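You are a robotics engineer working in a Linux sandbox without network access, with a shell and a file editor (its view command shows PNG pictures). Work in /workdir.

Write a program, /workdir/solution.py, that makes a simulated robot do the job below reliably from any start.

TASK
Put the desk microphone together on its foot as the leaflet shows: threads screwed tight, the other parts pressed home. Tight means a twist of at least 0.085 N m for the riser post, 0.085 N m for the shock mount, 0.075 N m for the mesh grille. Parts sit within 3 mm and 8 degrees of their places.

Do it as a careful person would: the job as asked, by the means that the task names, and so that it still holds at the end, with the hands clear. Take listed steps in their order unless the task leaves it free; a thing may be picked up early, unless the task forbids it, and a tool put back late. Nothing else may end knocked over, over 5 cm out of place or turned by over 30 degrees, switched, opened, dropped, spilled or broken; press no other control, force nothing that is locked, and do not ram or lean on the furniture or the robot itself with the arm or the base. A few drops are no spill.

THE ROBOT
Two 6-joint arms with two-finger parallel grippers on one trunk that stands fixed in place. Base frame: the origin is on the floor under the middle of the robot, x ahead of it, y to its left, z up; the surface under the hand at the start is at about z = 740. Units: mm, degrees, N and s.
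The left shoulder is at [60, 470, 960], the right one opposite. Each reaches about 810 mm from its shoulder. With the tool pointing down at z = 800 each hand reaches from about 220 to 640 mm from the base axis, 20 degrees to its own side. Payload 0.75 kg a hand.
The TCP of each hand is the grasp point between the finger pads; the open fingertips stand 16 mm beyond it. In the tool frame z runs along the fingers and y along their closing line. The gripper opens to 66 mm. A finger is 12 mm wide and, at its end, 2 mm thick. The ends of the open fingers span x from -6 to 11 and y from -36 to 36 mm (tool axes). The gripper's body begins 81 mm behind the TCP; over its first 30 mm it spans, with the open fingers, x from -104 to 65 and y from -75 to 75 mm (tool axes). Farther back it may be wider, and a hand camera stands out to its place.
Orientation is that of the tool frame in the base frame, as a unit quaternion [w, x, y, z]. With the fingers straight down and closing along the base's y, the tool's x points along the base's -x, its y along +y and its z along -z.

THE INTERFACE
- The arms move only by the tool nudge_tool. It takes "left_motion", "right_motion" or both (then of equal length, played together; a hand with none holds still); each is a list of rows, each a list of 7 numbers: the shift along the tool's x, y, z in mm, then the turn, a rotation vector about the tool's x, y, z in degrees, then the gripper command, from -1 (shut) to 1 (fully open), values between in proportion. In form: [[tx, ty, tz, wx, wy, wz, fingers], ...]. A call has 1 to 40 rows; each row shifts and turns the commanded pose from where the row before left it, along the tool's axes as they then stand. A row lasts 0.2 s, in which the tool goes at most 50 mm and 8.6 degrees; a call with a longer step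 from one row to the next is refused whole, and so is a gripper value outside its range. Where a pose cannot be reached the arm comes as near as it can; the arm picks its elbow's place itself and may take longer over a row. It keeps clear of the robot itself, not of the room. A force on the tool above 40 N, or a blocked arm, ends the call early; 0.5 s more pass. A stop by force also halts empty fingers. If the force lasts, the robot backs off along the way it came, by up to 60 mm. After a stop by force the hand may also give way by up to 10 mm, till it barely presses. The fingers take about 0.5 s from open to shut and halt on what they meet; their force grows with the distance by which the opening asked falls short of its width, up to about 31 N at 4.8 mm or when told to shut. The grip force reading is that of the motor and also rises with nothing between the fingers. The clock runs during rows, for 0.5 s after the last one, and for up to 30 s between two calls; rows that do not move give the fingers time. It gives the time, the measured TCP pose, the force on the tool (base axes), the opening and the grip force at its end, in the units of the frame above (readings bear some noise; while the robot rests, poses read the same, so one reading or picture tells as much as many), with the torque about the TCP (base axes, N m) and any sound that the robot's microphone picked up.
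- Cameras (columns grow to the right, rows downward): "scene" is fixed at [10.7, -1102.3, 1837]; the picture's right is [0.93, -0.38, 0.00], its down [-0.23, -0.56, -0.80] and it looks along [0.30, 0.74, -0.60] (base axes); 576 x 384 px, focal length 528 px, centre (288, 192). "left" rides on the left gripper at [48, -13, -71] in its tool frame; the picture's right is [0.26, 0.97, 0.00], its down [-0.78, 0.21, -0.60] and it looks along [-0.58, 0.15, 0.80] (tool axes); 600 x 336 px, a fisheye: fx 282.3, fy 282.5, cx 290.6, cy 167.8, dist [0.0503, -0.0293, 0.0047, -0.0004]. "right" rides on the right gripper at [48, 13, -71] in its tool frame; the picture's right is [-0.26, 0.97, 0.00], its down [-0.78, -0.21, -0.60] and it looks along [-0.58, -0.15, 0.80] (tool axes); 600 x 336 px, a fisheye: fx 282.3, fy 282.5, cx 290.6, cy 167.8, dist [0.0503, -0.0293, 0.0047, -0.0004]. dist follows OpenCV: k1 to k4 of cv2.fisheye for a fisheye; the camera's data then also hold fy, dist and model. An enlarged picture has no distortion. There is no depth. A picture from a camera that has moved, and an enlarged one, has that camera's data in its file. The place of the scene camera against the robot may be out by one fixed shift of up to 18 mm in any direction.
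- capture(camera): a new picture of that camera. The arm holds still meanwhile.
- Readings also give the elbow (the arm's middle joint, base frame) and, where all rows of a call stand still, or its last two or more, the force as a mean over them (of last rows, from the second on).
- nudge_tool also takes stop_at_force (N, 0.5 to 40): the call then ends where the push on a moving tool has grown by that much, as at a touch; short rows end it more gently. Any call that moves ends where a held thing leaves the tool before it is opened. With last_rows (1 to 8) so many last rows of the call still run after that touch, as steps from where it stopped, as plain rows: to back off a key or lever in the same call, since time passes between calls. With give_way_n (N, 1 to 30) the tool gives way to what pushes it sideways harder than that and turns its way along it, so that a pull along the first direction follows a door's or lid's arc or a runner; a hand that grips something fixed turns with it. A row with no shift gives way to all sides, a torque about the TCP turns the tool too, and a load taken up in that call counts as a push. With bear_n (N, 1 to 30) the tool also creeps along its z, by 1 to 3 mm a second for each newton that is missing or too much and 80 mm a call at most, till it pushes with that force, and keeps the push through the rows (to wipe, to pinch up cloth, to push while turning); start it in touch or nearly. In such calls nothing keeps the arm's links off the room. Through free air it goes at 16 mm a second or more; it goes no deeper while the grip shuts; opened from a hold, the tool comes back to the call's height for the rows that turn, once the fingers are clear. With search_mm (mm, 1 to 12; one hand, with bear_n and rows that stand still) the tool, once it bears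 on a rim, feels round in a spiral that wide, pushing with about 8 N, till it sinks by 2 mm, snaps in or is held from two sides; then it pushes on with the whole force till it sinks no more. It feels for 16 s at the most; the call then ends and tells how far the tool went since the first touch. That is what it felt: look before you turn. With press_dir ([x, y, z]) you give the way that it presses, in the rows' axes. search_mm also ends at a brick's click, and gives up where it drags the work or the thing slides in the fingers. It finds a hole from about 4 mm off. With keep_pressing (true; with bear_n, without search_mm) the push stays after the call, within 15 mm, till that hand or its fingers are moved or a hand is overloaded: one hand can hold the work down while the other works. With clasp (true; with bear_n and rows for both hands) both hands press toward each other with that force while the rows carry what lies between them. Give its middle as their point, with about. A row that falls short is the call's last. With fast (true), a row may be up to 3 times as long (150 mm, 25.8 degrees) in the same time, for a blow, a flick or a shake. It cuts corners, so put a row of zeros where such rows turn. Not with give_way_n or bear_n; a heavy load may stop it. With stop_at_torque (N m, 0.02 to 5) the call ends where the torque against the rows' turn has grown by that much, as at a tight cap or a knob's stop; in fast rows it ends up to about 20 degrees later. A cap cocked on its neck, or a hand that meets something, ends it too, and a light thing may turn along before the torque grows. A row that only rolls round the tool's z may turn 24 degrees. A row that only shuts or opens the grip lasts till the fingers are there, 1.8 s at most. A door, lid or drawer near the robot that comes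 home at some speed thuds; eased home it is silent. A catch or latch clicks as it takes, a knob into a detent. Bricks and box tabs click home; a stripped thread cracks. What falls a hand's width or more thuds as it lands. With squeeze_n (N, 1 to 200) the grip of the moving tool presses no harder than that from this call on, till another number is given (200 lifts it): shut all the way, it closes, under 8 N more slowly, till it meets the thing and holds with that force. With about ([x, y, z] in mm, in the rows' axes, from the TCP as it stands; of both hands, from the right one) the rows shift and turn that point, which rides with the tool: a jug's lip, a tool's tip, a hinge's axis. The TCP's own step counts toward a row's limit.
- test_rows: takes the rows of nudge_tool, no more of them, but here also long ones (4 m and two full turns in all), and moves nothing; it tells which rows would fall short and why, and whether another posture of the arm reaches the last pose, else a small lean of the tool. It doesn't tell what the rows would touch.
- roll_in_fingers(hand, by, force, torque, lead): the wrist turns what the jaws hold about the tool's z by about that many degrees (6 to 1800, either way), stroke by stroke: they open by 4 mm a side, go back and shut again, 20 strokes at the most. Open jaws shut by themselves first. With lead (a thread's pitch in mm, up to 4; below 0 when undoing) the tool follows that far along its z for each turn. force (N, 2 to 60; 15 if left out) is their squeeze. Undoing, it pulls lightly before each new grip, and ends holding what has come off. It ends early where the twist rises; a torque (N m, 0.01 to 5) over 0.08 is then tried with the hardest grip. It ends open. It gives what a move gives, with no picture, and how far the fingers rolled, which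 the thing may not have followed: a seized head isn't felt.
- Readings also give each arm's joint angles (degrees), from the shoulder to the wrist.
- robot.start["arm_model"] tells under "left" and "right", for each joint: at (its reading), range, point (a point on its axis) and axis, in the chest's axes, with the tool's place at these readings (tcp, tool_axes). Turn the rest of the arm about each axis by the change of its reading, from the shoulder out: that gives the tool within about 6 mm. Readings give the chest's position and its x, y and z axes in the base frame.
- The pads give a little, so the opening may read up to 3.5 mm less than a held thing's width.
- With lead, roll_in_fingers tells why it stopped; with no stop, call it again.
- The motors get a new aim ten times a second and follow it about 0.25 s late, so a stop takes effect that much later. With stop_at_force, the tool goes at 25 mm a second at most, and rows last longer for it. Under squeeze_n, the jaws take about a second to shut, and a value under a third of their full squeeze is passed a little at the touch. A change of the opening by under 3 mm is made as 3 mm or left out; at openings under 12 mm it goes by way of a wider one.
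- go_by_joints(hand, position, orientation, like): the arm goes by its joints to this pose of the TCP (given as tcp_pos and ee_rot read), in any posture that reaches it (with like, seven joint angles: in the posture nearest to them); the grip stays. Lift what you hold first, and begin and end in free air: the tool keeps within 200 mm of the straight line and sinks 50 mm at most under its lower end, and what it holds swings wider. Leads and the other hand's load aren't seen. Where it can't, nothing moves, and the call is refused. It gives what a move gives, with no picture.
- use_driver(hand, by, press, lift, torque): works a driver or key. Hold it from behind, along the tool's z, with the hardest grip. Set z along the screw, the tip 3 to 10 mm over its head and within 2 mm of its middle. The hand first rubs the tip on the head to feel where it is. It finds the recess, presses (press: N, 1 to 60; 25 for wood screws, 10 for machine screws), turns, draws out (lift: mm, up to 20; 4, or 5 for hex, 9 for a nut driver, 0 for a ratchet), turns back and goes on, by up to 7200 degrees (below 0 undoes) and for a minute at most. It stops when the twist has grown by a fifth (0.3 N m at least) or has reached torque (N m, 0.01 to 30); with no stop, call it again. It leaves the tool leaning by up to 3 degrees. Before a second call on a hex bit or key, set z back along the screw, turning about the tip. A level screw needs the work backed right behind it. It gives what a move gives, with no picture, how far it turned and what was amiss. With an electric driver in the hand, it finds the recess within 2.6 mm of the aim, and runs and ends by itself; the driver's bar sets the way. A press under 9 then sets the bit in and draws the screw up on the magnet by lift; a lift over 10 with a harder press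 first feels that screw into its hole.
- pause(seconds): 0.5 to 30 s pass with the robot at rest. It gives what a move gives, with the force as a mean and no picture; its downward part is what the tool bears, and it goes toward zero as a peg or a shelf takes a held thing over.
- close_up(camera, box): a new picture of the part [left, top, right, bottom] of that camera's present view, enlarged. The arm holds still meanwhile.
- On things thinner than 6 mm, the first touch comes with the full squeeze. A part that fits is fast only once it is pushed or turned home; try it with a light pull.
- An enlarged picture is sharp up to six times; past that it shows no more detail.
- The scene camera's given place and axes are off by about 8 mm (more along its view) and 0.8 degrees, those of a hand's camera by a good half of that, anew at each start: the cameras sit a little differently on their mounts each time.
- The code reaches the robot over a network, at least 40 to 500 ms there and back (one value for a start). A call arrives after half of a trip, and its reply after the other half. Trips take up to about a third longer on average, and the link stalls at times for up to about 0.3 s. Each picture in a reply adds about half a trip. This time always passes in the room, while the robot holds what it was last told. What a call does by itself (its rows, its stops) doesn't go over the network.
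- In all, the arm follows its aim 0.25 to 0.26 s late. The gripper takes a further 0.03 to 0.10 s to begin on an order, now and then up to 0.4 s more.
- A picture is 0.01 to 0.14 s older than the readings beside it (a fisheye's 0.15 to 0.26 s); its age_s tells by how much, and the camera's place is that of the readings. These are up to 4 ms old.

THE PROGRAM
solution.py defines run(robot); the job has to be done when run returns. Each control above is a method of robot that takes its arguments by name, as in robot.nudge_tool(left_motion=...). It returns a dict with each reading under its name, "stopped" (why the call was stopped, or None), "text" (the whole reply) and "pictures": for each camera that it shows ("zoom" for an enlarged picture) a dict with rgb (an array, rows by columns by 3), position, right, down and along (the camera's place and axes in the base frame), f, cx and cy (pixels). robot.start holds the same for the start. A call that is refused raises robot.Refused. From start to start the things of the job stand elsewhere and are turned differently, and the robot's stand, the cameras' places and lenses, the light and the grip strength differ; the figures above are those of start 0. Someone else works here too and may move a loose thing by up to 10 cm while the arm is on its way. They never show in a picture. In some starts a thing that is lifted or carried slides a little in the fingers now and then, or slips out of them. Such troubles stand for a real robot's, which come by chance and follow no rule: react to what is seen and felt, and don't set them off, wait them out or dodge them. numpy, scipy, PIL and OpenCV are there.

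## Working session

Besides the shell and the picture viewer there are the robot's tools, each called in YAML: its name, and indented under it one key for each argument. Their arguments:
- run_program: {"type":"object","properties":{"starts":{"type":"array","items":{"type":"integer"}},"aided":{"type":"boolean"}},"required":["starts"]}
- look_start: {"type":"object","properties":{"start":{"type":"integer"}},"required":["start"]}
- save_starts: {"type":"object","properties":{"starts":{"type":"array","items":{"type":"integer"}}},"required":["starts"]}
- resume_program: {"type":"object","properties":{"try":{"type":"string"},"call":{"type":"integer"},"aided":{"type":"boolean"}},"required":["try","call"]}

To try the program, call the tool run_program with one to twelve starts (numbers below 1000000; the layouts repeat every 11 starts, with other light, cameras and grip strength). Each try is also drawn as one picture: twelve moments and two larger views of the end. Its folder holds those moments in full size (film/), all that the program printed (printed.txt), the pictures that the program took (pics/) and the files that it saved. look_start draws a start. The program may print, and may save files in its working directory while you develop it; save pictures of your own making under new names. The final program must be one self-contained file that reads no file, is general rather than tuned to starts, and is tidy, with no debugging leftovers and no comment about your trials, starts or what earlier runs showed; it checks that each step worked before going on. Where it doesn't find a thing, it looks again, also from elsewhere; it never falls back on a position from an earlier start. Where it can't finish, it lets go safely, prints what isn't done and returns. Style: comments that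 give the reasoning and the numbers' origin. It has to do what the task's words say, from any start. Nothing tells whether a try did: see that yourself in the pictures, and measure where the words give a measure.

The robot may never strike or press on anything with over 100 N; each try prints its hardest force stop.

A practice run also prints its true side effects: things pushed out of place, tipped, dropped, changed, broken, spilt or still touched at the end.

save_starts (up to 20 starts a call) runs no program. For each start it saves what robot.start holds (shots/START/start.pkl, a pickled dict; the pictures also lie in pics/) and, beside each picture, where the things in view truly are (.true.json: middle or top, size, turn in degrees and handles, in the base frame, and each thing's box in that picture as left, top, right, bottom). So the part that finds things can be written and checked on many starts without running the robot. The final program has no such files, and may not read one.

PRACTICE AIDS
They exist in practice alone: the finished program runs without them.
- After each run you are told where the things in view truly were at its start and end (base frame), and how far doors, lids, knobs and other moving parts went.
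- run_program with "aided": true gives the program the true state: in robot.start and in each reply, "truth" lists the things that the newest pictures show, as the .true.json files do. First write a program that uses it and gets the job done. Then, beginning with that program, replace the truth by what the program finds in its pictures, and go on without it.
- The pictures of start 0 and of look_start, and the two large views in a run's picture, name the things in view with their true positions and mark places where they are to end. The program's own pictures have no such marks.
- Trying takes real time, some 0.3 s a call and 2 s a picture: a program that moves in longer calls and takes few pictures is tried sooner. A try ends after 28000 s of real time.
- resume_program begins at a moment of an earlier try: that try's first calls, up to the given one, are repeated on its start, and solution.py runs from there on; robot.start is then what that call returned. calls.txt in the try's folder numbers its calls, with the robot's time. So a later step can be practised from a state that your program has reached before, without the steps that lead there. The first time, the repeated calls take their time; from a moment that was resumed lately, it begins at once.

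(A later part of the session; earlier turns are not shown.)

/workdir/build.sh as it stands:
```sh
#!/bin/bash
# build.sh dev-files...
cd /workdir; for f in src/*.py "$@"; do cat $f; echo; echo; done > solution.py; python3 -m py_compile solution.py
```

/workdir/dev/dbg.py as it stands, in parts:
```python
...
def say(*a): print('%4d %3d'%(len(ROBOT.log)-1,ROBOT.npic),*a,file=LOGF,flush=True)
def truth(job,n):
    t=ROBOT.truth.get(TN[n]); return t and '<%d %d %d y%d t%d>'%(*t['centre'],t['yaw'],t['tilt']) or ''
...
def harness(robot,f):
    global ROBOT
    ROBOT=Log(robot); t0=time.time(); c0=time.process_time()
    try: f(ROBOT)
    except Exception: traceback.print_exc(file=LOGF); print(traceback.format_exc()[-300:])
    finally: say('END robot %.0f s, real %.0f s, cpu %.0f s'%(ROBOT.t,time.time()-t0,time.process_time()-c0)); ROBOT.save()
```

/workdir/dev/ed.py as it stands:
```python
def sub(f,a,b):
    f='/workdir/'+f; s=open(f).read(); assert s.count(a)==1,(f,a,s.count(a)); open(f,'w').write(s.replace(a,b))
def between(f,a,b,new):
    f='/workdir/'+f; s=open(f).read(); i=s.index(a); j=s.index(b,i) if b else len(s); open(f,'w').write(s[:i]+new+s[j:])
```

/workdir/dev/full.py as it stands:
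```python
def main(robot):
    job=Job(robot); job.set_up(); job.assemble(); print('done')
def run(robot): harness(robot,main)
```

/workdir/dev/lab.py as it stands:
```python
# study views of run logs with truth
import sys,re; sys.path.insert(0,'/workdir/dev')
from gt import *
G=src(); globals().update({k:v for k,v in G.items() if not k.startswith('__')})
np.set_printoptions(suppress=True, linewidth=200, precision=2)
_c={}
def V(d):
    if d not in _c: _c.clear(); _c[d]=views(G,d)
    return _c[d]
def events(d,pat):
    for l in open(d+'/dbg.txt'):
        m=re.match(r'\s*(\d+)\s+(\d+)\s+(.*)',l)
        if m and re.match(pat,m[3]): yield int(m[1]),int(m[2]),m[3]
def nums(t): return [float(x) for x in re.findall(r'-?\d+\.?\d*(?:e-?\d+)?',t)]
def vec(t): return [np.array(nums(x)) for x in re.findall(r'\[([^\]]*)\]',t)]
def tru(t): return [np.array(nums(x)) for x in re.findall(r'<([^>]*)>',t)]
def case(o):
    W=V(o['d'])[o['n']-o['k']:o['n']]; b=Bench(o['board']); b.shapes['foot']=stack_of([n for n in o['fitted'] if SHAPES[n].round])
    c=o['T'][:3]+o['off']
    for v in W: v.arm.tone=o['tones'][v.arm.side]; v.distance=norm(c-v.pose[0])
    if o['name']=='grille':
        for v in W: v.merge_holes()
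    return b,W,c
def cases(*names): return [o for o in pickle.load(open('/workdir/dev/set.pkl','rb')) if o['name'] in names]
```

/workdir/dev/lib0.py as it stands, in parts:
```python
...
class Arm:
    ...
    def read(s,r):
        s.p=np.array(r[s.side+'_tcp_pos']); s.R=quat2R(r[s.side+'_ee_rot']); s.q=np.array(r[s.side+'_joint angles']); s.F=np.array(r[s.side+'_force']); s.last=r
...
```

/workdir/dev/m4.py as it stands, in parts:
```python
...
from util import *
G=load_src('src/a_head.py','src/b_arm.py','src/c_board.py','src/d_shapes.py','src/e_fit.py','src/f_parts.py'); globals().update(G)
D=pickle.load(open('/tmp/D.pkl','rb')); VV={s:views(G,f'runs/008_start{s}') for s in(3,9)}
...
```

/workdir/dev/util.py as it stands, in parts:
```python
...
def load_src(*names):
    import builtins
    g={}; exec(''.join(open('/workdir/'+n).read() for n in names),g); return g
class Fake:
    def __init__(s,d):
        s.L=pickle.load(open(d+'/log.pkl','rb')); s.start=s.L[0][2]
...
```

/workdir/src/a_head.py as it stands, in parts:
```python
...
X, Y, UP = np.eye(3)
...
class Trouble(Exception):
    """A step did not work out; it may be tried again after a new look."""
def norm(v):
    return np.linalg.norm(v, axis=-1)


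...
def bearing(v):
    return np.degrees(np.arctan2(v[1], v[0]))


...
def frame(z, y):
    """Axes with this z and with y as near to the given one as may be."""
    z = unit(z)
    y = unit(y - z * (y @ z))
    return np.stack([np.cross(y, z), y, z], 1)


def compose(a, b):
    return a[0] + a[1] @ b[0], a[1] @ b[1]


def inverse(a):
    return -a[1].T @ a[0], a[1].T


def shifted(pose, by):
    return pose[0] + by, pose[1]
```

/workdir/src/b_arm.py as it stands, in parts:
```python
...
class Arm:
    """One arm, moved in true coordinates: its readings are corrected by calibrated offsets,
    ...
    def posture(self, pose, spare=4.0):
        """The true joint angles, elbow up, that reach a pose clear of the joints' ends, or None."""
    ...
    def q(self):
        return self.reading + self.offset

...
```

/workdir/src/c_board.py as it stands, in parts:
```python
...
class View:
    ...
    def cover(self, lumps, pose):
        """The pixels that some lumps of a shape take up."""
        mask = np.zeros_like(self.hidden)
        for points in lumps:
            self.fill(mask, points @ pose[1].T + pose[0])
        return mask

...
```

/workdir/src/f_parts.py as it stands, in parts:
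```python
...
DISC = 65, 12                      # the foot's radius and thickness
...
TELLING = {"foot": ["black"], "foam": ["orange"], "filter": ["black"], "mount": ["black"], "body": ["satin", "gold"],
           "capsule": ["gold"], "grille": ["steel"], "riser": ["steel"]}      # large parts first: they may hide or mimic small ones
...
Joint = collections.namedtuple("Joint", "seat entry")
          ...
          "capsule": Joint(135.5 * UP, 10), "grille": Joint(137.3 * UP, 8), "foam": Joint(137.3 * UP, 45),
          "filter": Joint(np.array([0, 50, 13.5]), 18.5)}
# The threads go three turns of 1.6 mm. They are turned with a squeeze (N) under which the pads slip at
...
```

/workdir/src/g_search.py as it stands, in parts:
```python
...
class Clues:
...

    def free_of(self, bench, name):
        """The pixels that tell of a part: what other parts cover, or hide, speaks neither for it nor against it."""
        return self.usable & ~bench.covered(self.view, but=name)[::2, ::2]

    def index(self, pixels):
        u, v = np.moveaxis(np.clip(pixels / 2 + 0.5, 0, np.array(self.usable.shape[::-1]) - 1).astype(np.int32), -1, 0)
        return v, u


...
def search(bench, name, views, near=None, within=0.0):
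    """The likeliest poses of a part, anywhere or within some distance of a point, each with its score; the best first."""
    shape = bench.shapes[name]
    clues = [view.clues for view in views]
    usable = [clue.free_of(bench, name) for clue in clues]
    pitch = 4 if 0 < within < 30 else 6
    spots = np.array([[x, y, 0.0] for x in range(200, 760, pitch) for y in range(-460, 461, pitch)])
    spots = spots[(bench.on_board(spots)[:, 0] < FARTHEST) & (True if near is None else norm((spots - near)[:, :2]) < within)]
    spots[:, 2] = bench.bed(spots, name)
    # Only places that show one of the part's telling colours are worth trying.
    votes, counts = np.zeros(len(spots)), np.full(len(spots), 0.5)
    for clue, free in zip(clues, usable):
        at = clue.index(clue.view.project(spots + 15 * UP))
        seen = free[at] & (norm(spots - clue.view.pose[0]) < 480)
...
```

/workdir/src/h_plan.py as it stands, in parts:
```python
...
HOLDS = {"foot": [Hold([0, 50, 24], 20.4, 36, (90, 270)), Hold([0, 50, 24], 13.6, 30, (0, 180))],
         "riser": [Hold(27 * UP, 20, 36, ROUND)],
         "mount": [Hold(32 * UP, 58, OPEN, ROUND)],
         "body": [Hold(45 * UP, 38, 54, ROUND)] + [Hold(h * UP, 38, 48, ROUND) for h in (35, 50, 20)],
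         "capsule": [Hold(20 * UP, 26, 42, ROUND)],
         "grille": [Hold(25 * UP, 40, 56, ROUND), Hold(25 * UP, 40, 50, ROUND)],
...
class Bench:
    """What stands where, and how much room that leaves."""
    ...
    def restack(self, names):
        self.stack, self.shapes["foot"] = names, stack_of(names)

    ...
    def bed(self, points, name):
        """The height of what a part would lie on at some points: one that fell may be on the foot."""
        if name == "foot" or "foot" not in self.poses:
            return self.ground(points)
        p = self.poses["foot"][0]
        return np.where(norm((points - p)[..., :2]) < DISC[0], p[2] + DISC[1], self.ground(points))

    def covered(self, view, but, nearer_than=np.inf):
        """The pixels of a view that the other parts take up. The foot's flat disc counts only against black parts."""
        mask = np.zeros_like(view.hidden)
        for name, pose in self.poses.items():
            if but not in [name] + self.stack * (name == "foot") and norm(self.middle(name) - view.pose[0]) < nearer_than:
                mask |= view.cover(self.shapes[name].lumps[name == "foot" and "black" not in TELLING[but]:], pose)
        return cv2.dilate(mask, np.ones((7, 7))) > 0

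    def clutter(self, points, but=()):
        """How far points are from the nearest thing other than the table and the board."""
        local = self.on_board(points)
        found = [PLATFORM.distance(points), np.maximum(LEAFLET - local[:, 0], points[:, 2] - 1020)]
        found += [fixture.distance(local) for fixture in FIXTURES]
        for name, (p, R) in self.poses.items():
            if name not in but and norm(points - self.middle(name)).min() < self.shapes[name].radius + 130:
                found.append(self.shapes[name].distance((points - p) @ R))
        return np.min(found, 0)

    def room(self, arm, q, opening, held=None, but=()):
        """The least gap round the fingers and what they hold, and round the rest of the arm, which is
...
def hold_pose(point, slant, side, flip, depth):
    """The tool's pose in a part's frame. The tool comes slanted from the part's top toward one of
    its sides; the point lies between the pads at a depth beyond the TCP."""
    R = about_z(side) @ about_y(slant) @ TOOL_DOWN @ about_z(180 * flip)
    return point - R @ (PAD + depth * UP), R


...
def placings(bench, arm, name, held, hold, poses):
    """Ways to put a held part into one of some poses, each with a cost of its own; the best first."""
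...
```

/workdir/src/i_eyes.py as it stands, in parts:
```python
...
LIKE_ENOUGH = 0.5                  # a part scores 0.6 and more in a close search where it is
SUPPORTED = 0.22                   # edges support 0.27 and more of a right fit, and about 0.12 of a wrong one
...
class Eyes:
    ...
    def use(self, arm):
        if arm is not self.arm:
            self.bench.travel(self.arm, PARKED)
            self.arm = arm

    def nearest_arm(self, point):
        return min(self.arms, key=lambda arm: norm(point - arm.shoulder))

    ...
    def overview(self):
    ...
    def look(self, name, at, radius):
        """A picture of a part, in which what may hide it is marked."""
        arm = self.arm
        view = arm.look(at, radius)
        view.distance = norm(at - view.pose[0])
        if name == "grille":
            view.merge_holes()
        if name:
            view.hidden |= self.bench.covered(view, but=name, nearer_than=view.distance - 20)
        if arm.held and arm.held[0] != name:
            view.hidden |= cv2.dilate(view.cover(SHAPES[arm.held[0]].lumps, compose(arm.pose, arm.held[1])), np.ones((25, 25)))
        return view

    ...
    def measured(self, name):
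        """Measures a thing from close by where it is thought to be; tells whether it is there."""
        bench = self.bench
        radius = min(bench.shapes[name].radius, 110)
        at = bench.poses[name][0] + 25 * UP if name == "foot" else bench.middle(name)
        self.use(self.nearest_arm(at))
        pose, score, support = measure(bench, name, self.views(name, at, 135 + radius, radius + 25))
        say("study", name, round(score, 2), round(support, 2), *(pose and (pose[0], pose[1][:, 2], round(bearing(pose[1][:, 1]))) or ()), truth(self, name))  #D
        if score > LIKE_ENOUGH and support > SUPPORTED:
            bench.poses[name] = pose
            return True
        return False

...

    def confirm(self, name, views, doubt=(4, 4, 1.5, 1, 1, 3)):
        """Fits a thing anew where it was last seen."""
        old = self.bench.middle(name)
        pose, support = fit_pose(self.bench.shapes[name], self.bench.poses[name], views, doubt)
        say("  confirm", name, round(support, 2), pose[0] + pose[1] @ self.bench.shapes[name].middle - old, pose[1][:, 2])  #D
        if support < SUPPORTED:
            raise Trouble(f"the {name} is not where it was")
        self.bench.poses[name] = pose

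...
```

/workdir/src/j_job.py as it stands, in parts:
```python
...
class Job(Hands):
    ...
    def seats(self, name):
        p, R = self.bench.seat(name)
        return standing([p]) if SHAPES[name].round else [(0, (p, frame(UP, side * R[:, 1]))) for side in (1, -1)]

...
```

```bash
cd /workdir; for s in 11 18 19; do echo == $s; grep -E "riser|TROUBLE" runs/024_start$s/dbg.txt | grep -v File | cut -c1-150 | head -12; done; for s in 15 17 20 21; do echo == $s; sed -n '/take filter/,$p' runs/024_start$s/dbg.txt | grep -vE "width|STATE" | tail -n 17 | cut -c1-200; done
```

```text
== 11
  77  28 found riser 0.66 [483.42  73.61 770.55] [0.99 0.03 0.1 ] <427 -121 755 y-179 t77>
  86  32 study riser 0.74 0.12 [478.14 118.63 772.5 ] [ 0.64 -0.76  0.1 ] 113 <427 -121 755 y-179 t77>
  92  35   searched riser 160 0.74 [488.79 102.81 775.82] <427 -121 755 y-179 t77>
  96  37 study riser 0.74 0.14 [470.73 109.87 770.29] [ 0.85 -0.45  0.26] -160 <427 -121 755 y-179 t77>
  96  37   searched riser 160 0.59 [508.41  60.05 769.13] <427 -121 755 y-179 t77>
 100  39 study riser 0.66 0.11 [514.    30.92 770.44] [-0.81  0.54  0.22] 30 <427 -121 755 y-179 t77>
 125  51   searched riser inf 0.75 [463.6   61.31 778.1 ] <427 -121 755 y-179 t77>
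 130  53 study riser 0.73 0.19 [471.59  48.6  760.53] [0.2  0.05 0.98] 72 <427 -121 755 y-179 t77>
 130  53   searched riser inf 0.67 [472.53  93.76 769.69] <427 -121 755 y-179 t77>
 134  55 study riser 0.71 0.17 [479.43 119.6  773.  ] [ 0.51 -0.86 -0.02] 26 <427 -121 755 y-179 t77>
 134  55 TROUBLE the riser is not to be found
 143  59 study riser 0.68 0.16 [469.56 102.9  769.26] [ 0.95 -0.31 -0.05] 51 <427 -121 755 y-179 t77>
== 18
 102  36 found riser 0.63 [440.91  27.75 769.51] [0.33 0.94 0.07] <348 164 750 y-24 t90>
 111  40 study riser 0.62 0.12 [432.44  26.8  769.05] [-0.56  0.82  0.15] -42 <348 164 750 y-24 t90>
 117  43   searched riser 160 0.79 [416.88  90.29 773.19] <348 164 750 y-24 t90>
 121  45 study riser 0.8 0.14 [411.55 115.   769.15] [ 0.68 -0.74  0.01] -139 <348 164 750 y-24 t90>
 146  57   searched riser inf 0.66 [437.85  73.92 772.66] <348 164 750 y-24 t90>
 151  59 study riser 0.67 0.13 [398.87  93.59 776.96] [ 0.75 -0.63 -0.2 ] -93 <348 164 750 y-24 t90>
 151  59   searched riser inf 0.64 [400.99  73.24 768.2 ] <348 164 750 y-24 t90>
 155  61 study riser 0.71 0.19 [396.99  77.45 766.15] [-0.1  -0.01  0.99] 96 <348 164 750 y-24 t90>
 155  61 TROUBLE the riser is not to be found
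 164  65 study riser 0.64 0.17 [488.8   76.28 789.96] [-0.69 -0.62 -0.37] -160 <348 164 750 y-24 t90>
 170  68   searched riser 160 0.75 [418.47  89.11 771.82] <348 164 750 y-24 t90>
 174  70 study riser 0.7 0.16 [387.36  83.11 765.93] [ 0.92 -0.18  0.35] 170 <348 164 750 y-24 t90>
== 19
  77  28 found riser 0.63 [336.94 147.57 768.77] [ 0.13  0.99 -0.  ] <305 332 750 y-175 t90>
 105  36 study riser 0.7 0.17 [342.83 170.83 780.74] [ 0.86 -0.38 -0.35] -55 <305 332 750 y-175 t90>
 111  39   searched riser 160 0.67 [345.88 139.32 777.3 ] <305 332 750 y-175 t90>
 115  41 study riser 0.77 0.19 [339.58 112.07 758.64] [-0.08 -0.01  1.  ] 58 <305 332 750 y-175 t90>
 115  41   searched riser 160 0.65 [359.24 167.83 767.94] <305 332 750 y-175 t90>
 119  43 study riser 0.8 0.17 [377.09 202.44 767.21] [ 0.18 -0.98  0.06] -180 <305 332 750 y-175 t90>
 144  55   searched riser inf 0.73 [343.07 152.82 773.23] <305 332 750 y-175 t90>
 149  57 study riser 0.79 0.23 [332.76 140.64 769.05] [-0.16 -0.37  0.91] 77 <305 332 750 y-175 t90>
 149  57 take riser left [ 55.49  33.39  94.24  -8.66  57.83 -53.43] 0.2 [ 0.  0. 27.]
 151  58   confirm riser 0.09 [ 2.66 -0.    0.04] [-0.15 -0.37  0.91]
 151  58 TROUBLE the riser is not where it was
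 160  62 study riser 0.7 0.18 [341.27 131.06 768.9 ] [0.32 0.83 0.45] -98 <305 332 750 y-175 t90>
== 15
 148  45   press 9 6.7 [ 0.    0.   13.65] F [-0.29 -5.62 17.96] Tz 0.22 w 14.8 <330 -27 857 y-144 t9> <307 1 756 y36 t0>
 149  45   press 14 5.6 [ 0.    0.   13.65] F [ 1.03 -4.6  19.71] Tz 0.14 w 14.8 <330 -27 856 y-144 t9> <307 1 756 y36 t0>
 150  45   press 19 4.6 [ 0.    0.   13.65] F [-3.36 -8.03 23.23] Tz 0.18 w 14.8 <331 -28 855 y-144 t9> <307 1 756 y36 t0>
 151  45   press 24 3.2 [ 0.    0.   13.65] F [-1.28 -7.12 26.15] Tz 0.25 w 14.8 <333 -31 855 y-144 t6> <307 1 756 y36 t0>
 152  45   press 29 0.6 [ 0.    0.   13.65] F [-0.75 -7.83 27.01] Tz 0.06 w 14.8 <336 -38 853 y-144 t2> <307 1 756 y36 t0> heard: snap
 159  47 check filter 0.49 [ 0.62 -0.27  2.82] 0.6 foot [301.3    0.06 739.9 ] <337 -40 853 y-144 t0> <307 1 756 y36 t0>
 159  47 take filter right [38.36 46.95 87.44 63.65 64.81 52.33] 1.4 [ 0.  0. 38.]
 161  48   confirm filter 0.57 [-1.28  0.08  0.16] [-0. -0.  1.]
 163  48   at [1.36 0.36 0.8 ] [-6.7 -6.2  3.3]
 165  48   press 4 2.9 [0.08 0.18 2.98] F [-6.85 -9.98 11.4 ] Tz 0.06 w 14.8 <336 -42 853 y-145 t0> <307 0 756 y35 t0>
 166  48   press 9 2.8 [0.08 0.18 2.98] F [-6.52 -9.44 15.31] Tz 0.08 w 14.8 <336 -41 853 y-145 t0> <307 0 756 y35 t0>
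 167  48   press 14 2.8 [0.08 0.18 2.98] F [ -7.31 -10.74  20.3 ] Tz 0.09 w 14.8 <336 -41 853 y-145 t0> <307 0 756 y35 t0>
 168  48   press 19 2.7 [0.08 0.18 2.98] F [-3.27 -9.62 24.69] Tz 0.13 w 14.8 <336 -41 853 y-145 t0> <307 0 756 y35 t0>
 169  48   press 24 2.5 [0.08 0.18 2.98] F [-3.2  -8.64 29.21] Tz 0.03 w 14.8 <336 -41 853 y-145 t0> <307 0 756 y35 t0>
 170  48   press 29 2.1 [0.08 0.18 2.98] F [-4.29 -5.27 30.85] Tz 0.03 w 14.8 <336 -41 853 y-145 t0> <307 0 756 y36 t0>
 177  50 check filter 0.55 [-1.1   0.77  0.81] 0.1 foot [300.4   -0.36 740.62] <336 -41 853 y-145 t0> <307 0 756 y36 t0>
 178  50 END robot 380 s, real 731 s, cpu 73 s
== 17
 157  50   press 4 3.5 [ 0.    0.   15.57] F [-6.24 -6.13  5.59] Tz 0.03 w 14.7 <346 -36 854 y-144 t0> <316 5 756 y36 t0>
 158  50   press 4 3.3 [ 0.    0.   15.57] F [-2.77 -5.64 10.92] Tz 0.21 w 14.7 <346 -36 854 y-144 t0> <316 5 756 y36 t0>
 159  50   press 9 3.2 [ 0.    0.   15.57] F [-6.11 -6.45 15.74] Tz 0.17 w 14.7 <346 -36 854 y-144 t0> <316 5 756 y36 t0>
 160  50   press 14 3.0 [ 0.    0.   15.57] F [-0.6  -4.51 18.63] Tz 0.16 w 14.7 <346 -36 854 y-144 t0> <316 5 756 y36 t0>
 161  50   press 19 2.3 [ 0.    0.   15.57] F [-0.72 -6.09 23.53] Tz 0.16 w 14.7 <346 -36 853 y-144 t0> <316 5 756 y36 t0> heard: snap
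 168  52 check filter 0.5 [ 0.56 -0.27  2.75] 0.5 foot [310.45   5.34 740.17] <346 -36 853 y-144 t0> <316 5 756 y36 t0>
 168  52 take filter right [38.51 48.97 83.   62.37 66.06 54.79] 1.4 [ 0.  0. 38.]
 170  53   confirm filter 0.54 [-0.33 -0.4  -0.2 ] [-0. -0.  1.]
 172  53   at [1.43 1.14 0.91] [-8.8 -6.7  4.8]
 174  53   press 4 2.6 [ 1.08 -0.14  2.55] F [-4.58 -6.6  10.51] Tz 0.10 w 15.0 <345 -37 853 y-145 t0> <316 5 756 y36 t0>
 175  53   press 9 2.4 [ 1.08 -0.14  2.55] F [ 2.71 -3.79 16.09] Tz 0.17 w 15.0 <345 -37 853 y-145 t0> <316 5 756 y36 t0>
 176  53   press 14 2.4 [ 1.08 -0.14  2.55] F [-6.03 -8.5  19.91] Tz 0.18 w 15.0 <345 -37 853 y-145 t0> <316 5 756 y36 t0>
 177  53   press 19 2.4 [ 1.08 -0.14  2.55] F [-3.59 -6.08 23.23] Tz 0.13 w 15.0 <345 -37 853 y-145 t0> <316 5 756 y36 t0>
 178  53   press 24 2.3 [ 1.08 -0.14  2.55] F [-4.34 -7.54 28.19] Tz 0.18 w 15.0 <345 -36 853 y-145 t0> <316 5 756 y36 t0>
 179  53   press 29 2.3 [ 1.08 -0.14  2.55] F [-4.04 -9.04 32.  ] Tz 0.25 w 15.0 <345 -36 853 y-145 t0> <316 5 756 y36 t0>
 186  55 check filter 0.53 [ 0.57 -0.26  1.16] 0.3 foot [311.27   5.08 740.53] <346 -36 853 y-145 t0> <316 5 756 y36 t0>
 187  55 END robot 432 s, real 783 s, cpu 78 s
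== 20
 160  49 study foot 1.15 0.46 [299.31  -1.78 738.49] [ 0.01 -0.01  1.  ] -53 <306 -4 756 y37 t0>
 164  51 study filter 0.98 0.59 [ 313.28 -362.83  747.57] [ 0.51  0.86 -0.02] 109 <369 -282 746 y150 t91>
 164  51 take filter right [ 35.12  32.51 111.93 -13.15  58.89 -15.1 ] 0.6 [ 0.  0. 38.]
 166  52   confirm filter 0.77 [ 0.97 -0.17  0.29] [ 0.5   0.86 -0.02]
 171  52   at [ 0.33 -0.76  0.79] [2.5 2.6 3.8]
 175  53   in hand filter [0.72, 0.51, 0.5, 0.62, 0.7, 0.53, 0.58, 0.72] [ 3.17  0.24 10.99] [-0.91 -0.01 -0.42] was [ 3.49  0.   11.18] [-0.91 -0.   -0.41] 15.0
 182  56   confirm foot 0.57 [1.38 0.37 0.37] [ 0.01 -0.01  1.  ]
 185  56   hover 22.5 [0.42 0.21 1.08] [  35.7    48.37   86.77   71.01   73.81 -132.9 ]
 186  56   down [ 2.18  1.32 17.21] F [ -8.8 -12.2  12.7] Tz 0.25 w 15.0 <336 -41 867 y-142 t1> <306 -4 756 y37 t0>
 188  56   searched [ 1.02 -0.22  4.97] F [ 0.2  0.  -1.3] Tz 0.05 w 14.7 <335 -49 855 y-144 t3> <306 -4 756 y37 t0>
 189  57   in hand filter [0.54, 0.39, 0.29, 0.48, 0.47, 0.41, 0.38, 0.54] [ 2.61 -0.17 12.61] [-0.91  0.   -0.41] was [ 3.17  0.24 10.99] [-0.91 -0.01 -0.42] 14.7
 189  57   on [-0.6   1.26  5.31] F [ 0.2  0.  -1.3] Tz 0.05 w 14.7 <335 -49 855 y-144 t3> <306 -4 756 y37 t0>
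 190  57   press 4 4.3 [0.   0.   5.31] F [-8.39 -8.93 14.51] Tz 0.29 w 14.7 <336 -49 855 y-144 t3> <306 -4 756 y37 t0>
 191  57   press 9 3.6 [0.   0.   5.31] F [-2.03 -3.08 14.47] Tz 0.26 w 15.0 <335 -48 854 y-144 t2> <306 -4 756 y37 t0>
 192  57   press 14 2.4 [0.   0.   5.31] F [-3.37 -3.26 18.94] Tz 0.28 w 15.0 <335 -47 853 y-144 t2> <306 -4 756 y37 t0> heard: snap
 199  59 check filter 0.51 [ 0.82 -0.47  0.16] 0.8 foot [300.76  -2.44 739.89] <336 -45 853 y-144 t0> <306 -4 756 y37 t0>
 200  59 END robot 458 s, real 872 s, cpu 85 s
== 21
 210  58   press 24 3.8 [ 0.14 -1.35  3.9 ] F [ -6.01 -10.35  29.21] Tz 0.29 w 15.0 <336 -42 853 y-148 t0> <309 1 756 y33 t0>
 211  58   press 29 3.8 [ 0.14 -1.35  3.9 ] F [ -9.37 -12.05  32.94] Tz 0.25 w 15.0 <336 -42 853 y-148 t0> <309 1 756 y33 t0>
 218  60 check filter 0.51 [ 0.54 -0.34  3.15] 0.4 foot [308.14   1.15 740.02] <336 -42 853 y-148 t0> <309 1 756 y33 t0>
 218  60 take filter right [  37.93   46.99   89.16   69.85   64.38 -129.83] 2.4 [ 0.  0. 38.]
 220  61   confirm filter 0.61 [-0.06 -0.84  0.02] [-0. -0.  1.]
 222  61   at [-0.48  0.53  0.75] [-5.6 -5.   4.3]
 224  61   press 4 3.2 [ 1.13 -1.08  3.17] F [-6.21 -8.3  11.93] Tz 0.16 w 14.8 <336 -42 853 y-148 t0> <309 1 756 y33 t0>
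 225  61   press 9 3.2 [ 1.13 -1.08  3.17] F [-4.7  -7.55 15.83] Tz 0.19 w 14.8 <336 -42 853 y-148 t0> <309 1 756 y33 t0>
 226  61   press 14 3.1 [ 1.13 -1.08  3.17] F [-5.67 -9.41 20.91] Tz 0.15 w 14.8 <336 -42 853 y-148 t0> <309 1 756 y33 t0>
 227  61   press 19 3.2 [ 1.13 -1.08  3.17] F [-6.58 -9.74 23.81] Tz 0.26 w 14.8 <337 -42 853 y-148 t0> <309 1 756 y33 t0>
 228  61   press 24 3.1 [ 1.13 -1.08  3.17] F [-5.67 -8.75 28.05] Tz 0.25 w 14.8 <337 -41 853 y-148 t0> <309 1 756 y33 t0>
 229  61   press 29 2.7 [ 1.13 -1.08  3.17] F [-5.55 -9.27 32.73] Tz 0.21 w 14.8 <337 -41 853 y-148 t0> <309 1 756 y33 t0>
 236  63 check filter 0.5 [ 0.63 -0.32  2.84] 0.4 foot [308.62   1.21 740.26] <337 -41 853 y-148 t0> <309 1 756 y33 t0>
 236  63 TROUBLE the filter is not home
 242  65 study foot 1.11 0.54 [308.03   1.59 738.96] [ 0.   -0.02  1.  ] -56 <309 1 756 y33 t0>
 246  67 check filter 0.5 [ 0.17 -0.54  1.93] 0.7 foot [308.36   0.62 739.14] <337 -41 853 y-148 t0> <309 1 756 y33 t0>
 247  67 END robot 570 s, real 1039 s, cpu 98 s
```

```bash
cd /workdir && for s in 13 16 14 20; do echo == $s; grep -E "filter|TROUBLE|study foot" runs/024_start$s/dbg.txt | grep -vE "File|confirm|STATE" | cut -c1-170 | head -17; done; echo; cat runs/024*/dbg.txt | grep -E " study " | awk '{print $4,$6}' | sort | uniq -c | awk '{a[$2]=a[$2]" "$3} END{for(k in a)print k,a[k]}'
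```

```text
== 13
  77  28 found filter 1.16 [645.53 -75.95 764.57] [ 0.01 -1.   -0.  ] <643 -48 765 y0 t90>
  82  30 study foot 1.09 0.58 [460.54  89.17 748.08] [ 0.01 -0.01  1.  ] -91 <459 90 764 y-1 t0>
  97  33 study foot 1.15 0.47 [309.27   5.38 740.87] [-0.02 -0.    1.  ] -54 <307 7 756 y35 t0>
 102  35 study filter 1.11 0.59 [644.9   50.93 763.16] [ 0. -1.  0.] 132 <643 -48 765 y0 t90>
 102  35 take filter right [ 32.86  68.35  39.5   19.36  33.43 -78.14] 4.8 [  0.   0. 100.]
 110  37   in hand filter [0.67, 0.4, 0.45, 0.12, 0.49, 0.27, 0.4, 0.67] [ 4.23  0.08 13.18] [ 0.85 -0.   -0.53] was [ 3.13  0.   11.33] [ 0.87 -0.   -0.5 ] 5.7
 114  37 put filter [ 46.05  40.45 102.25 -42.28  65.48  95.22] [0.34 0.5  2.18] [-4.6 -4.3  2.7]
 120  39 study filter 1.26 0.65 [ 486.37 -349.45  748.5 ] [-0.86  0.5  -0.02] 142 <398 -301 746 y-121 t91>
 120  39 take filter right [ 19.77  33.27 104.21  -1.62  41.85  51.16] 0.1 [ 0.  0. 38.]
 131  41   in hand filter [0.86, 0.53, 0.68, 0.83, 0.76, 0.43, 0.66, 0.86] [-0.44  0.59  8.76] [1.   0.   0.01] was [0.18 0.   8.1 ] [1. 0. 0.] 14.7
 135  41 put filter [ 19.87  33.42 104.23  -1.01  41.6  -84.12] [ 0.09 -0.57  2.67] [-0.3 -0.7  2.9]
 141  43 study filter 1.17 0.64 [ 446.4  -290.81  746.05] [ 0.24 -0.97 -0.01] -70 <466 -386 746 y14 t91>
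 141  43 take filter right [ 19.79  33.77 103.23   1.21  43.02 -85.13] 0.3 [ 0.  0. 38.]
 149  45   in hand filter [0.85, 0.82, 0.61, 0.77, 0.77, 0.56, 0.38, 0.85] [3.89 0.65 8.85] [ 1.   -0.01 -0.  ] was [2.14 0.   9.04] [ 1.   -0.    0.01] 15.0
 152  45 put filter [ 20.08  33.67 103.99   0.47  42.   -84.92] [ 1.4  -0.99  3.77] [2.8 1.  2.3]
 158  47 study filter 1.17 0.55 [ 444.24 -290.88  746.03] [ 0.26 -0.97 -0.01] -64 <466 -386 746 y15 t91>
 158  47 take filter right [ 19.87  33.61 103.54   1.21  42.93 -85.93] 0.3 [ 0.  0. 38.]
== 16
  77  28 found filter 1.17 [638.56 -77.52 764.29] [-0.01 -1.    0.  ] <643 -48 765 y0 t90>
  82  30 study foot 1.18 0.61 [425.08  41.49 745.35] [-0.1   0.01  1.  ] 51 <429 42 763 y140 t7>
  95  33 study foot 1.12 0.52 [298.38   2.02 738.  ] [ 0.01 -0.01  1.  ] -53 <305 3 756 y37 t0>
 100  35 study filter 1.14 0.5 [637.62  50.12 764.95] [ 0. -1.  0.] 45 <643 -48 765 y0 t90>
 100  35 take filter right [ 33.25  66.39  43.    19.99  32.2  -78.44] 4.7 [  0.   0. 100.]
 109  37   in hand filter [0.68, 0.39, 0.68, 0.55, 0.55, 0.38, 0.2, 0.68] [ 4.17 -0.12 12.68] [ 0.85  0.01 -0.52] was [ 2.75  0.   12.58] [ 0.87  0.   -0.5 ] 5.7
 112  37 put filter [ 53.72  37.45 108.87 -38.19  65.31 100.83] [0.05 0.46 1.71] [-4.3 -5.   3.5]
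 118  39 study filter 1.22 0.56 [ 431.67 -331.61  747.97] [-0.88  0.48 -0.02] 150 <349 -283 746 y-119 t91>
 118  39 take filter right [ 20.94  30.81 109.65   9.36  45.74  42.44] 0.1 [ 0.  0. 38.]
 127  41   in hand filter [0.83, 0.78, 0.59, 0.77, 0.78, 0.59, 0.43, 0.83] [ 3.51  0.08 12.92] [ 0.99 -0.    0.16] was [ 3.09  0.   11.92] [ 0.98 -0.    0.18] 14.8
 130  41 put filter [ 24.83  32.92 105.06 -14.44  41.51 -83.66] [-1.64  0.72 -1.18] [0.6 0.6 6.1]
 136  43 study filter 1.19 0.58 [ 438.72 -297.1   749.74] [ 0.5  -0.86 -0.03] -53 <491 -381 746 y30 t91>
 136  43 take filter right [13.71 35.92 99.8  14.94 48.79 63.33] 0.2 [ 0.  0. 38.]
 144  45   in hand filter [0.74, 0.44, 0.57, 0.64, 0.71, 0.4, 0.67, 0.74] [ 2.76  0.08 11.11] [-0.98 -0.01 -0.18] was [3.8  0.   9.67] [-0.99 -0.   -0.17] 14.8
 147  45 put filter [19.56 39.1  92.45  0.42 58.73  3.98] [ 0.07 -0.23  0.93] [-7.9 -3.   2.5]
 153  47 study filter 1.18 0.46 [ 417.9  -339.81  749.85] [ 0.96  0.26 -0.03] 27 <516 -314 746 y105 t91>
 153  47 take filter right [ 19.86  34.64 101.11  -0.32  46.03   4.91] 0.0 [ 0.  0. 38.]
== 14
  77  28 found filter 1.13 [587.6  -19.81 764.3 ] [-0.01 -1.   -0.  ] <591 7 765 y-1 t90>
  82  30 study foot 1.11 0.6 [420.79 119.41 746.99] [0.   0.01 1.  ] 99 <426 118 764 y-172 t0>
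 119  37 study foot 1.04 0.61 [299.02   2.93 739.83] [ 0.01 -0.01  1.  ] -52 <304 3 756 y37 t0>
 124  39 study filter 1.14 0.49 [588.54 107.62 764.29] [-0.01 -1.    0.01] 63 <591 6 765 y-1 t90>
 124  39 TROUBLE there is no way to take the filter
 130  41 study foot 1.16 0.62 [299.4    2.93 740.07] [ 0.01 -0.01  1.  ] -52 <304 3 756 y37 t0>
 135  43 study filter 1.11 0.47 [588.6  107.14 764.26] [-0.01 -1.    0.  ] 14 <591 6 765 y-1 t90>
 135  43 TROUBLE there is no way to take the filter
 141  45 study foot 1.17 0.68 [299.65   2.94 739.13] [0.01 0.   1.  ] -52 <304 3 756 y37 t0>
 146  47 study filter 1.12 0.52 [588.33 107.22 763.67] [-0.01 -1.    0.01] 29 <591 6 765 y-1 t90>
 146  47 TROUBLE there is no way to take the filter
 152  49 study foot 1.15 0.6 [299.27   3.03 740.3 ] [ 0.01 -0.01  1.  ] -52 <304 3 756 y37 t0>
 157  51 study filter 1.12 0.43 [588.21 107.18 764.98] [-0.01 -1.    0.  ] 1 <591 6 765 y-1 t90>
 157  51 TROUBLE there is no way to take the filter
 163  53 study foot 1.13 0.53 [299.22   2.41 739.67] [ 0.01 -0.    1.  ] -52 <304 3 756 y37 t0>
 168  55 study filter 1.13 0.44 [588.47 107.4  764.36] [-0.01 -1.    0.  ] 5 <591 6 765 y-1 t90>
 168  55 TROUBLE there is no way to take the filter
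== 20
  77  28 found filter 1.16 [ 637.55 -174.96  764.61] [ 0.   -1.   -0.01] <643 -148 765 y0 t90>
  81  30 study foot 1.09 0.44 [487.63 -46.47 747.58] [ 0.01 -0.    1.  ] 90 <493 -50 764 y180 t0>
 117  37 study foot 1.15 0.57 [300.09  -1.47 739.08] [ 0.01 -0.01  1.  ] -53 <306 -4 756 y37 t0>
 121  39 study filter 1.18 0.55 [638.96 -46.9  764.06] [-0.01 -1.    0.01] 75 <643 -148 765 y0 t90>
 121  39 take filter right [ 22.47  68.23  36.22  27.72  57.8  -80.87] 2.7 [  0.   0. 100.]
 129  41   in hand filter [0.76, 0.37, 0.55, 0.47, 0.49, 0.37, 0.29, 0.76] [3.2  0.07 5.49] [ 0.85 -0.01 -0.52] was [2.61 0.   3.39] [ 0.86 -0.   -0.5 ] 5.5
 132  41 put filter [ 53.96  31.66 115.9  -29.56  58.73 133.35] [0.54 1.64 0.66] [-4.4 -4.6  2.7]
 138  43 study filter 1.21 0.5 [ 351.84 -364.6   744.72] [-0.49  0.87  0.  ] 29 <309 -281 746 y-150 t91>
 138  43 take filter right [ 38.89  21.41 129.19   0.2   29.95 -80.8 ] 1.3 [  0.   0. 100.]
 146  45   in hand filter [0.99, 0.96, 0.57, 0.93, 0.91, 0.88, 0.85, 0.99] [ 4.   -0.3  11.21] [-1.    0.01  0.01] was [ 4.01  0.   11.22] [-1.  0.  0.] 5.5
 149  45 put filter [ 32.56  27.13 117.48  -0.08  35.   -26.59] [0.08 0.93 1.84] [1.4 0.5 3.5]
 155  47 study filter 1.03 0.56 [ 313.88 -366.12  743.76] [ 0.5   0.86 -0.01] 129 <369 -282 746 y150 t91>
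 155  47 TROUBLE there is no way to take the filter
 160  49 study foot 1.15 0.46 [299.31  -1.78 738.49] [ 0.01 -0.01  1.  ] -53 <306 -4 756 y37 t0>
 164  51 study filter 0.98 0.59 [ 313.28 -362.83  747.57] [ 0.51  0.86 -0.02] 109 <369 -282 746 y150 t91>
 164  51 take filter right [ 35.12  32.51 111.93 -13.15  58.89 -15.1 ] 0.6 [ 0.  0. 38.]
 175  53   in hand filter [0.72, 0.51, 0.5, 0.62, 0.7, 0.53, 0.58, 0.72] [ 3.17  0.24 10.99] [-0.91 -0.01 -0.42] was [ 3.49  0.   11.18] [-0.91 -0.   -0.41] 15.0

capsule  0.75
grille  0.42 0.47
foot  0.44 0.46 0.47 0.48 0.49 0.5 0.51 0.52 0.53 0.54 0.55 0.56 0.57 0.58 0.59 0.6 0.61 0.62 0.63 0.64 0.65 0.68
riser  0.1 0.11 0.12 0.13 0.14 0.15 0.16 0.17 0.18 0.19 0.2 0.21 0.22 0.23 0.24 0.29 0.32
filter  0.43 0.44 0.45 0.46 0.47 0.48 0.49 0.5 0.51 0.52 0.53 0.54 0.55 0.56 0.57 0.58 0.59 0.6 0.61 0.62 0.63 0.64 0.65
```

```bash
cd /workdir && cat > dev/x.py <<'E'
exec(open('/workdir/dev/lab.py').read())
def load(f):
    A,J,i,k,hold,board,poses,T,start,kw=pickle.load(open(f,'rb'))
    job=Job.__new__(Job); job.__dict__.update(J); job.arms=[]
    for d in A: a=Arm.__new__(Arm); a.__dict__.update(d); job.arms.append(a)
    job.arm=job.arms[i]; job.bench=Bench(board[0]); job.bench.poses=poses; job.bench.restack(board[1]); return job
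if __name__=='__main__':
  for s in (13,16,14):
    d=f'runs/024_start{s}'; j=load(sorted(glob.glob(d+'/state*begin_filter.pkl'))[0]); b=j.bench; print(s,b.poses['foot'][0],bearing(b.poses['foot'][1][:,1]))
    for c,n,t in list(events(d,'study filter'))[:4]:
        p,z=vec(t)[:2]; b.poses['filter']=p,frame(z,UP); print(' at',p,z)
        arm=j.arms[1]; hold=HOLDS['filter'][0]
        for slant in (54,58,62,66):
          for flip in (0,1):
            o=[]
            for side in (90,):
                pose=compose(b.poses['filter'],hold_pose(hold.point,slant,side,flip,12)); q=arm.posture(pose,spare=8)
                if q is None: continue
                held=compose(inverse(pose),b.poses['filter']); Q=[arm.posture(compose(P,inverse(held)),spare=8) for _,P in j.seats('filter')]
                print('    ',slant,flip,q.round(),'room %.1f'%b.room(arm,q,hold.opening),[q is not None and round(b.room(arm,q,30,but=['filter']),1) for q in Q],any(placings(b,arm,'filter',held,hold,j.seats('filter'))))
E
python3 dev/x.py | cut -c1-160 | head -70
```

```text
13 [309.4    4.34 740.58] -54.2785519082556
 at [644.9   50.93 763.16] [ 0. -1.  0.]
 at [ 486.37 -349.45  748.5 ] [-0.86  0.5  -0.02]
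     54 0 [ 35.  32. 120. -74.  35. 132.] room 0.8 [np.float64(-37.5), False] False
     54 1 [ 36.  32. 120. -75.  35. -47.] room 0.8 [np.float64(-2.2), False] False
     58 0 [ 34.  31. 119. -67.  32. 123.] room 1.0 [np.float64(-40.2), False] False
     58 1 [ 34.  31. 120. -68.  32. -55.] room 1.0 [np.float64(-5.8), False] False
     62 0 [ 32.  30. 118. -58.  30. 113.] room 1.2 [np.float64(-41.5), False] False
     62 1 [ 33.  31. 118. -59.  30. -65.] room 1.2 [np.float64(-8.5), False] False
     66 0 [ 30.  30. 116. -49.  29. 102.] room 1.5 [np.float64(-43.2), False] False
     66 1 [ 31.  30. 117. -49.  29. -76.] room 1.5 [np.float64(-8.7), False] False
 at [ 446.4  -290.81  746.05] [ 0.24 -0.97 -0.01]
     54 0 [   3.   40.  101.   45.   56. -132.] room -1.2 [np.float64(-37.5), False] False
     54 1 [  2.  41. 101.  45.  56.  47.] room -1.2 [np.float64(-2.2), False] False
     58 0 [   5.   39.  102.   41.   53. -129.] room -1.0 [np.float64(-40.2), False] False
     58 1 [  4.  39. 102.  41.  53.  51.] room -1.0 [np.float64(-5.8), False] False
     62 0 [   6.   37.  103.   38.   51. -125.] room -0.8 [np.float64(-41.5), False] False
     62 1 [  6.  38. 102.  38.  51.  55.] room -0.8 [np.float64(-8.5), False] False
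     66 0 [   8.   36.  103.   34.   48. -120.] room -0.6 [np.float64(-43.2), False] False
     66 1 [  7.  37. 103.  33.  48.  59.] room -0.6 [np.float64(-8.7), False] False
 at [ 444.24 -290.88  746.03] [ 0.26 -0.97 -0.01]
     54 0 [   3.   40.  101.   44.   57. -133.] room -1.2 [np.float64(-37.5), False] False
     54 1 [  2.  41. 101.  44.  57.  47.] room -1.3 [np.float64(-2.2), False] False
     58 0 [   5.   39.  102.   41.   54. -129.] room -1.1 [np.float64(-40.2), False] False
     58 1 [  4.  39. 102.  41.  54.  50.] room -1.1 [np.float64(-5.8), False] False
     62 0 [   6.   37.  103.   37.   51. -125.] room -0.8 [np.float64(-41.5), False] False
     62 1 [  6.  38. 102.  37.  51.  54.] room -0.8 [np.float64(-8.5), False] False
     66 0 [   8.   36.  103.   33.   49. -121.] room -0.6 [np.float64(-43.2), False] False
     66 1 [  7.  37. 103.  33.  49.  58.] room -0.6 [np.float64(-8.7), False] False
16 [298.77   1.98 738.15] -52.929570327447856
 at [637.62  50.12 764.95] [ 0. -1.  0.]
 at [ 431.67 -331.61  747.97] [-0.88  0.48 -0.02]
     54 0 [ 44.  29. 128. -76.  36. 141.] room 0.3 [np.float64(-38.6), False] False
     54 1 [ 45.  30. 128. -76.  37. -38.] room 0.3 [np.float64(6.0), False] False
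     58 0 [ 42.  28. 127. -70.  33. 133.] room 0.5 [np.float64(-28.0), False] False
     58 1 [ 43.  28. 127. -70.  33. -45.] room 0.5 [np.float64(2.2), False] False
     62 0 [ 40.  27. 126. -63.  31. 124.] room 0.7 [np.float64(-25.8), False] False
     62 1 [ 40.  27. 127. -63.  31. -54.] room 0.7 [np.float64(0.6), False] False
     66 0 [ 37.  26. 125. -54.  29. 114.] room 1.0 [np.float64(-30.1), False] False
     66 1 [ 38.  26. 126. -55.  29. -64.] room 1.0 [np.float64(0.4), False] False
 at [ 438.72 -297.1   749.74] [ 0.5  -0.86 -0.03]
     54 0 [   4.   45.   91.   36.   68. -137.] room 1.6 [np.float64(-38.6), False] False
     54 1 [ 3. 45. 90. 36. 68. 42.] room 1.6 [np.float64(6.0), False] False
     58 0 [   5.   43.   93.   34.   65. -135.] room 1.8 [np.float64(-28.0), False] False
     58 1 [ 5. 43. 92. 34. 65. 44.] room 1.8 [np.float64(2.2), False] False
     62 0 [   7.   41.   94.   31.   61. -133.] room 2.0 [np.float64(-25.8), False] False
     62 1 [ 6. 42. 94. 31. 62. 47.] room 2.0 [np.float64(0.6), False] False
     66 0 [   8.   39.   96.   28.   58. -130.] room 2.3 [np.float64(-30.1), False] False
     66 1 [ 8. 40. 95. 28. 58. 50.] room 2.3 [np.float64(0.4), False] False
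 at [ 417.9  -339.81  749.85] [ 0.96  0.26 -0.03]
     54 1 [19. 60. 60.  2. 99.  3.] room 1.7 [np.float64(6.0), False] False
     58 1 [19. 56. 65.  2. 93.  3.] room 1.9 [np.float64(2.2), False] False
     62 1 [19. 53. 70.  2. 87.  3.] room 2.1 [np.float64(0.6), False] False
     66 1 [19. 50. 75.  2. 81.  3.] room 2.4 [np.float64(0.4), False] False
14 [299.02   2.93 739.83] -52.06958131869371
 at [588.54 107.62 764.29] [-0.01 -1.    0.01]
 at [588.6  107.14 764.26] [-0.01 -1.    0.  ]
 at [588.33 107.22 763.67] [-0.01 -1.    0.01]
 at [588.21 107.18 764.98] [-0.01 -1.    0.  ]
```

```bash
cd /workdir && python3 - <<'E'
exec(open('/workdir/dev/ed.py').read())
between('src/h_plan.py','    def covered(self','    def clutter','''    def covered(self, view, but, nearer_than=np.inf, disc=True):
        """The pixels of a view that the other parts take up, with or without the foot's flat disc."""
        mask = np.zeros_like(view.hidden)
        for name, pose in self.poses.items():
            if but not in [name] + self.stack * (name == "foot") and norm(self.middle(name) - view.pose[0]) < nearer_than:
                mask |= view.cover(self.shapes[name].lumps[name == "foot" and not disc:], pose)
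        return cv2.dilate(mask, np.ones((7, 7))) > 0

''')
sub('src/i_eyes.py','nearer_than=view.distance - 20)','nearer_than=view.distance - 20, disc=False)')
between('src/g_search.py','    def free_of','    def index','''    def free_of(self, bench, name, near, within):
        """The pixels that tell of a part: what other parts cover, or hide, speaks neither for it nor against it.
        The foot's disc shines like steel, so it counts as free only for a part sought right there."""
        by_foot = near is not None and norm((near - bench.poses["foot"][0])[:2]) + within < DISC[0] + 35
        return self.usable & ~bench.covered(self.view, but=name, disc=not by_foot or "black" in TELLING[name])[::2, ::2]

''')
sub('src/g_search.py','''    usable = [clue.free_of(bench, name) for clue in clues]
    pitch''','''    usable = [clue.free_of(bench, name, near, within) for clue in clues]
    pitch''')
sub('src/g_search.py','''    usable = [clue.free_of(bench, name) for clue in clues]
    # What''','''    usable = [clue.free_of(bench, name, bench.middle(name), 20) for clue in clues]
    # What''')
between('src/i_eyes.py','        if score > LIKE_ENOUGH and','    def confirm','''        if score < LIKE_ENOUGH or support < SUPPORTED + 0.03:
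            return False
        points = bench.shapes[name].hull @ pose[1].T + pose[0]
        sunk = 0 if name == "foot" else (bench.bed(points, name) - points[:, 2]).max()
        bench.poses[name] = shifted(pose, np.clip(sunk, 0, 3) * UP)      # the arm's error, which is no reason to refuse a grasp
        return True

    def study(self, name):
        """Measures a thing on the table. If it has gone, it is looked for round that place, on the foot, and everywhere."""
        bench = self.bench
        if self.measured(name):
            return
        last, middle, foot = bench.poses[name], bench.middle(name), bench.poses["foot"][0]
        on_foot = [(foot, DISC[0] + 10)] * int(name != "foot" and norm((middle - foot)[:2]) < 180)
        for near, within in [(middle, 160)] + on_foot + [(middle, np.inf)]:
            self.use(self.nearest_arm(near))
            views = self.views(None, near, 300, min(220, 1.5 * within), count=3) if within < np.inf else self.overview()
            tried = []
            for bench.poses[name], score in search(bench, name, views, near, within):
                if len(tried) < 2 and all(norm(bench.middle(name) - other) > 30 for other in tried):
                    say("  searched", name, within, round(score, 2), bench.middle(name), truth(self, name))  #D
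                    tried.append(bench.middle(name))
                    if self.measured(name):
                        return
            bench.poses[name] = last
        raise Trouble(f"the {name} is not to be found")

''')
sub('src/f_parts.py','Joint(np.array([0, 50, 13.5]), 18.5)','Joint(np.array([0, 50, 15.3]), 16.7)')
sub('dev/dbg.py',"print(traceback.format_exc()[-300:])","builtins.print(traceback.format_exc()[-70:])")
sub('dev/dbg.py',"BASE=0\n","BASE=0\nimport builtins\ndef print(*a,**k): builtins.print(*a,**k) if k or a==('done',) else None\n")
E
cat dev/ts4.py; sed -i 's/b.poses\[o\[.name.\]\]=/b.poses["foot"]=(np.array([0.,0,740]),np.eye(3)); &/' dev/ts4.py;  python3 dev/ts4.py riser 2>&1 | cut -c1-100 | tail -n 20
```

```text
exec(open('/workdir/dev/lab.py').read())
import time
for o in cases(*sys.argv[1:]):
    b,W,c=case(o); n=o['name']; sh=b.shapes[n]; t0=time.time(); b.poses[n]=(c+[5,-6,0]-sh.middle,np.eye(3))
    Q,s,u=measure(b,n,W)
    R=sorted([(r[0]+r[1]*0.8+r[2],*r) for r in DBG],key=lambda r:-r[0]); O=R[:1]+[r for r in R if norm(r[4][0]-Q[0])>4][:1]
    print(o['d'][-7:],o['n'],n,'old %.2f %.2f'%(o['score'],o['sup']),'new %.2f %.2f'%(s,u),'ang %.0f'%angle_between(Q[1][:,2],o['z']),(Q[0]+Q[1]@(sh.height/2*UP)-c).round(),' '.join('%.2f(%.2f/%.2f/%.2f)'%r[:4] for r in O),'%.1fs'%(time.time()-t0),flush=True)
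Traceback (most recent call last):
  File "/workdir/dev/ts4.py", line 5, in <module>
    Q,s,u=measure(b,n,W)
          ~~~~~~~^^^^^^^
  File "<string>", line 1094, in measure
  File "<string>", line 1048, in search
  File "<string>", line 1004, in free_of
KeyError: 'foot'
```

```bash
cd /workdir && sed -i "s/t0=time.time(); b.poses\[n\]=/t0=time.time(); b.poses['foot']=(np.array([0.,0,740]),np.eye(3)); b.poses[n]=/" dev/ts4.py;  python3 dev/ts4.py riser 2>&1 | cut -c1-100 | tail -n 20; ./build.sh dev/log.py dev/dbg.py dev/full.py
```

```text
start11 35 riser old 0.64 0.53 new 0.64 0.53 ang 0 [ 1. -1. -0.] 1.94(0.53/0.58/0.95) 1.71(0.37/0.55
start11 39 riser old 0.81 0.41 new 0.81 0.41 ang 0 [ 2. -0.  0.] 2.05(0.41/0.82/0.98) 1.71(0.31/0.67
start14 39 riser old 0.78 0.52 new 0.79 0.52 ang 0 [-1.  1. -1.] 2.05(0.52/0.78/0.90) 1.71(0.35/0.59
start14 43 riser old 0.79 0.50 new 0.79 0.49 ang 0 [-1. -2. -0.] 2.08(0.49/0.75/0.98) 1.73(0.34/0.56
start14 48 riser old 0.68 0.40 new 0.69 0.47 ang 178 [-1. -2. -0.] 2.00(0.47/0.67/1.00) 1.77(0.37/0.
start14 52 riser old 0.86 0.59 new 0.89 0.59 ang 0 [-1. -3. -0.] 2.28(0.59/0.89/0.98) 1.92(0.40/0.65
start14 56 riser old 0.85 0.50 new 0.85 0.50 ang 0 [-0. -2. -1.] 2.16(0.50/0.84/0.99) 1.84(0.34/0.63
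start14 60 riser old 0.62 0.37 new 0.63 0.36 ang 0 [ 5. -1. -0.] 1.85(0.36/0.62/0.99) 1.69(0.29/0.63
start14 64 riser old 0.84 0.40 new 0.84 0.40 ang 0 [ 5. -0.  0.] 2.05(0.40/0.84/0.98) 1.80(0.34/0.74
start20 32 riser old 0.73 0.34 new 0.73 0.34 ang 0 [1. 0. 0.] 1.61(0.34/0.70/0.70) 1.45(0.34/0.60/0.
start20 45 riser old 0.89 0.50 new 0.90 0.50 ang 0 [-2.  1. -2.] 2.19(0.50/0.90/0.97) 1.88(0.41/0.74
start21 41 riser old 0.80 0.37 new 0.80 0.45 ang 179 [-1. -1. -1.] 1.88(0.45/0.73/0.85) 1.77(0.37/0.
start21 45 riser old 0.75 0.41 new 0.75 0.41 ang 0 [-2. -2. -1.] 1.98(0.41/0.73/1.00) 1.64(0.26/0.61
start21 53 riser old 0.72 0.57 new 0.75 0.57 ang 0 [-2. -2. -1.] 2.09(0.57/0.65/0.99) 1.83(0.39/0.62
start21 57 riser old 0.81 0.40 new 0.82 0.39 ang 0 [-2. -1. -1.] 2.02(0.39/0.82/0.97) 1.74(0.31/0.69
```

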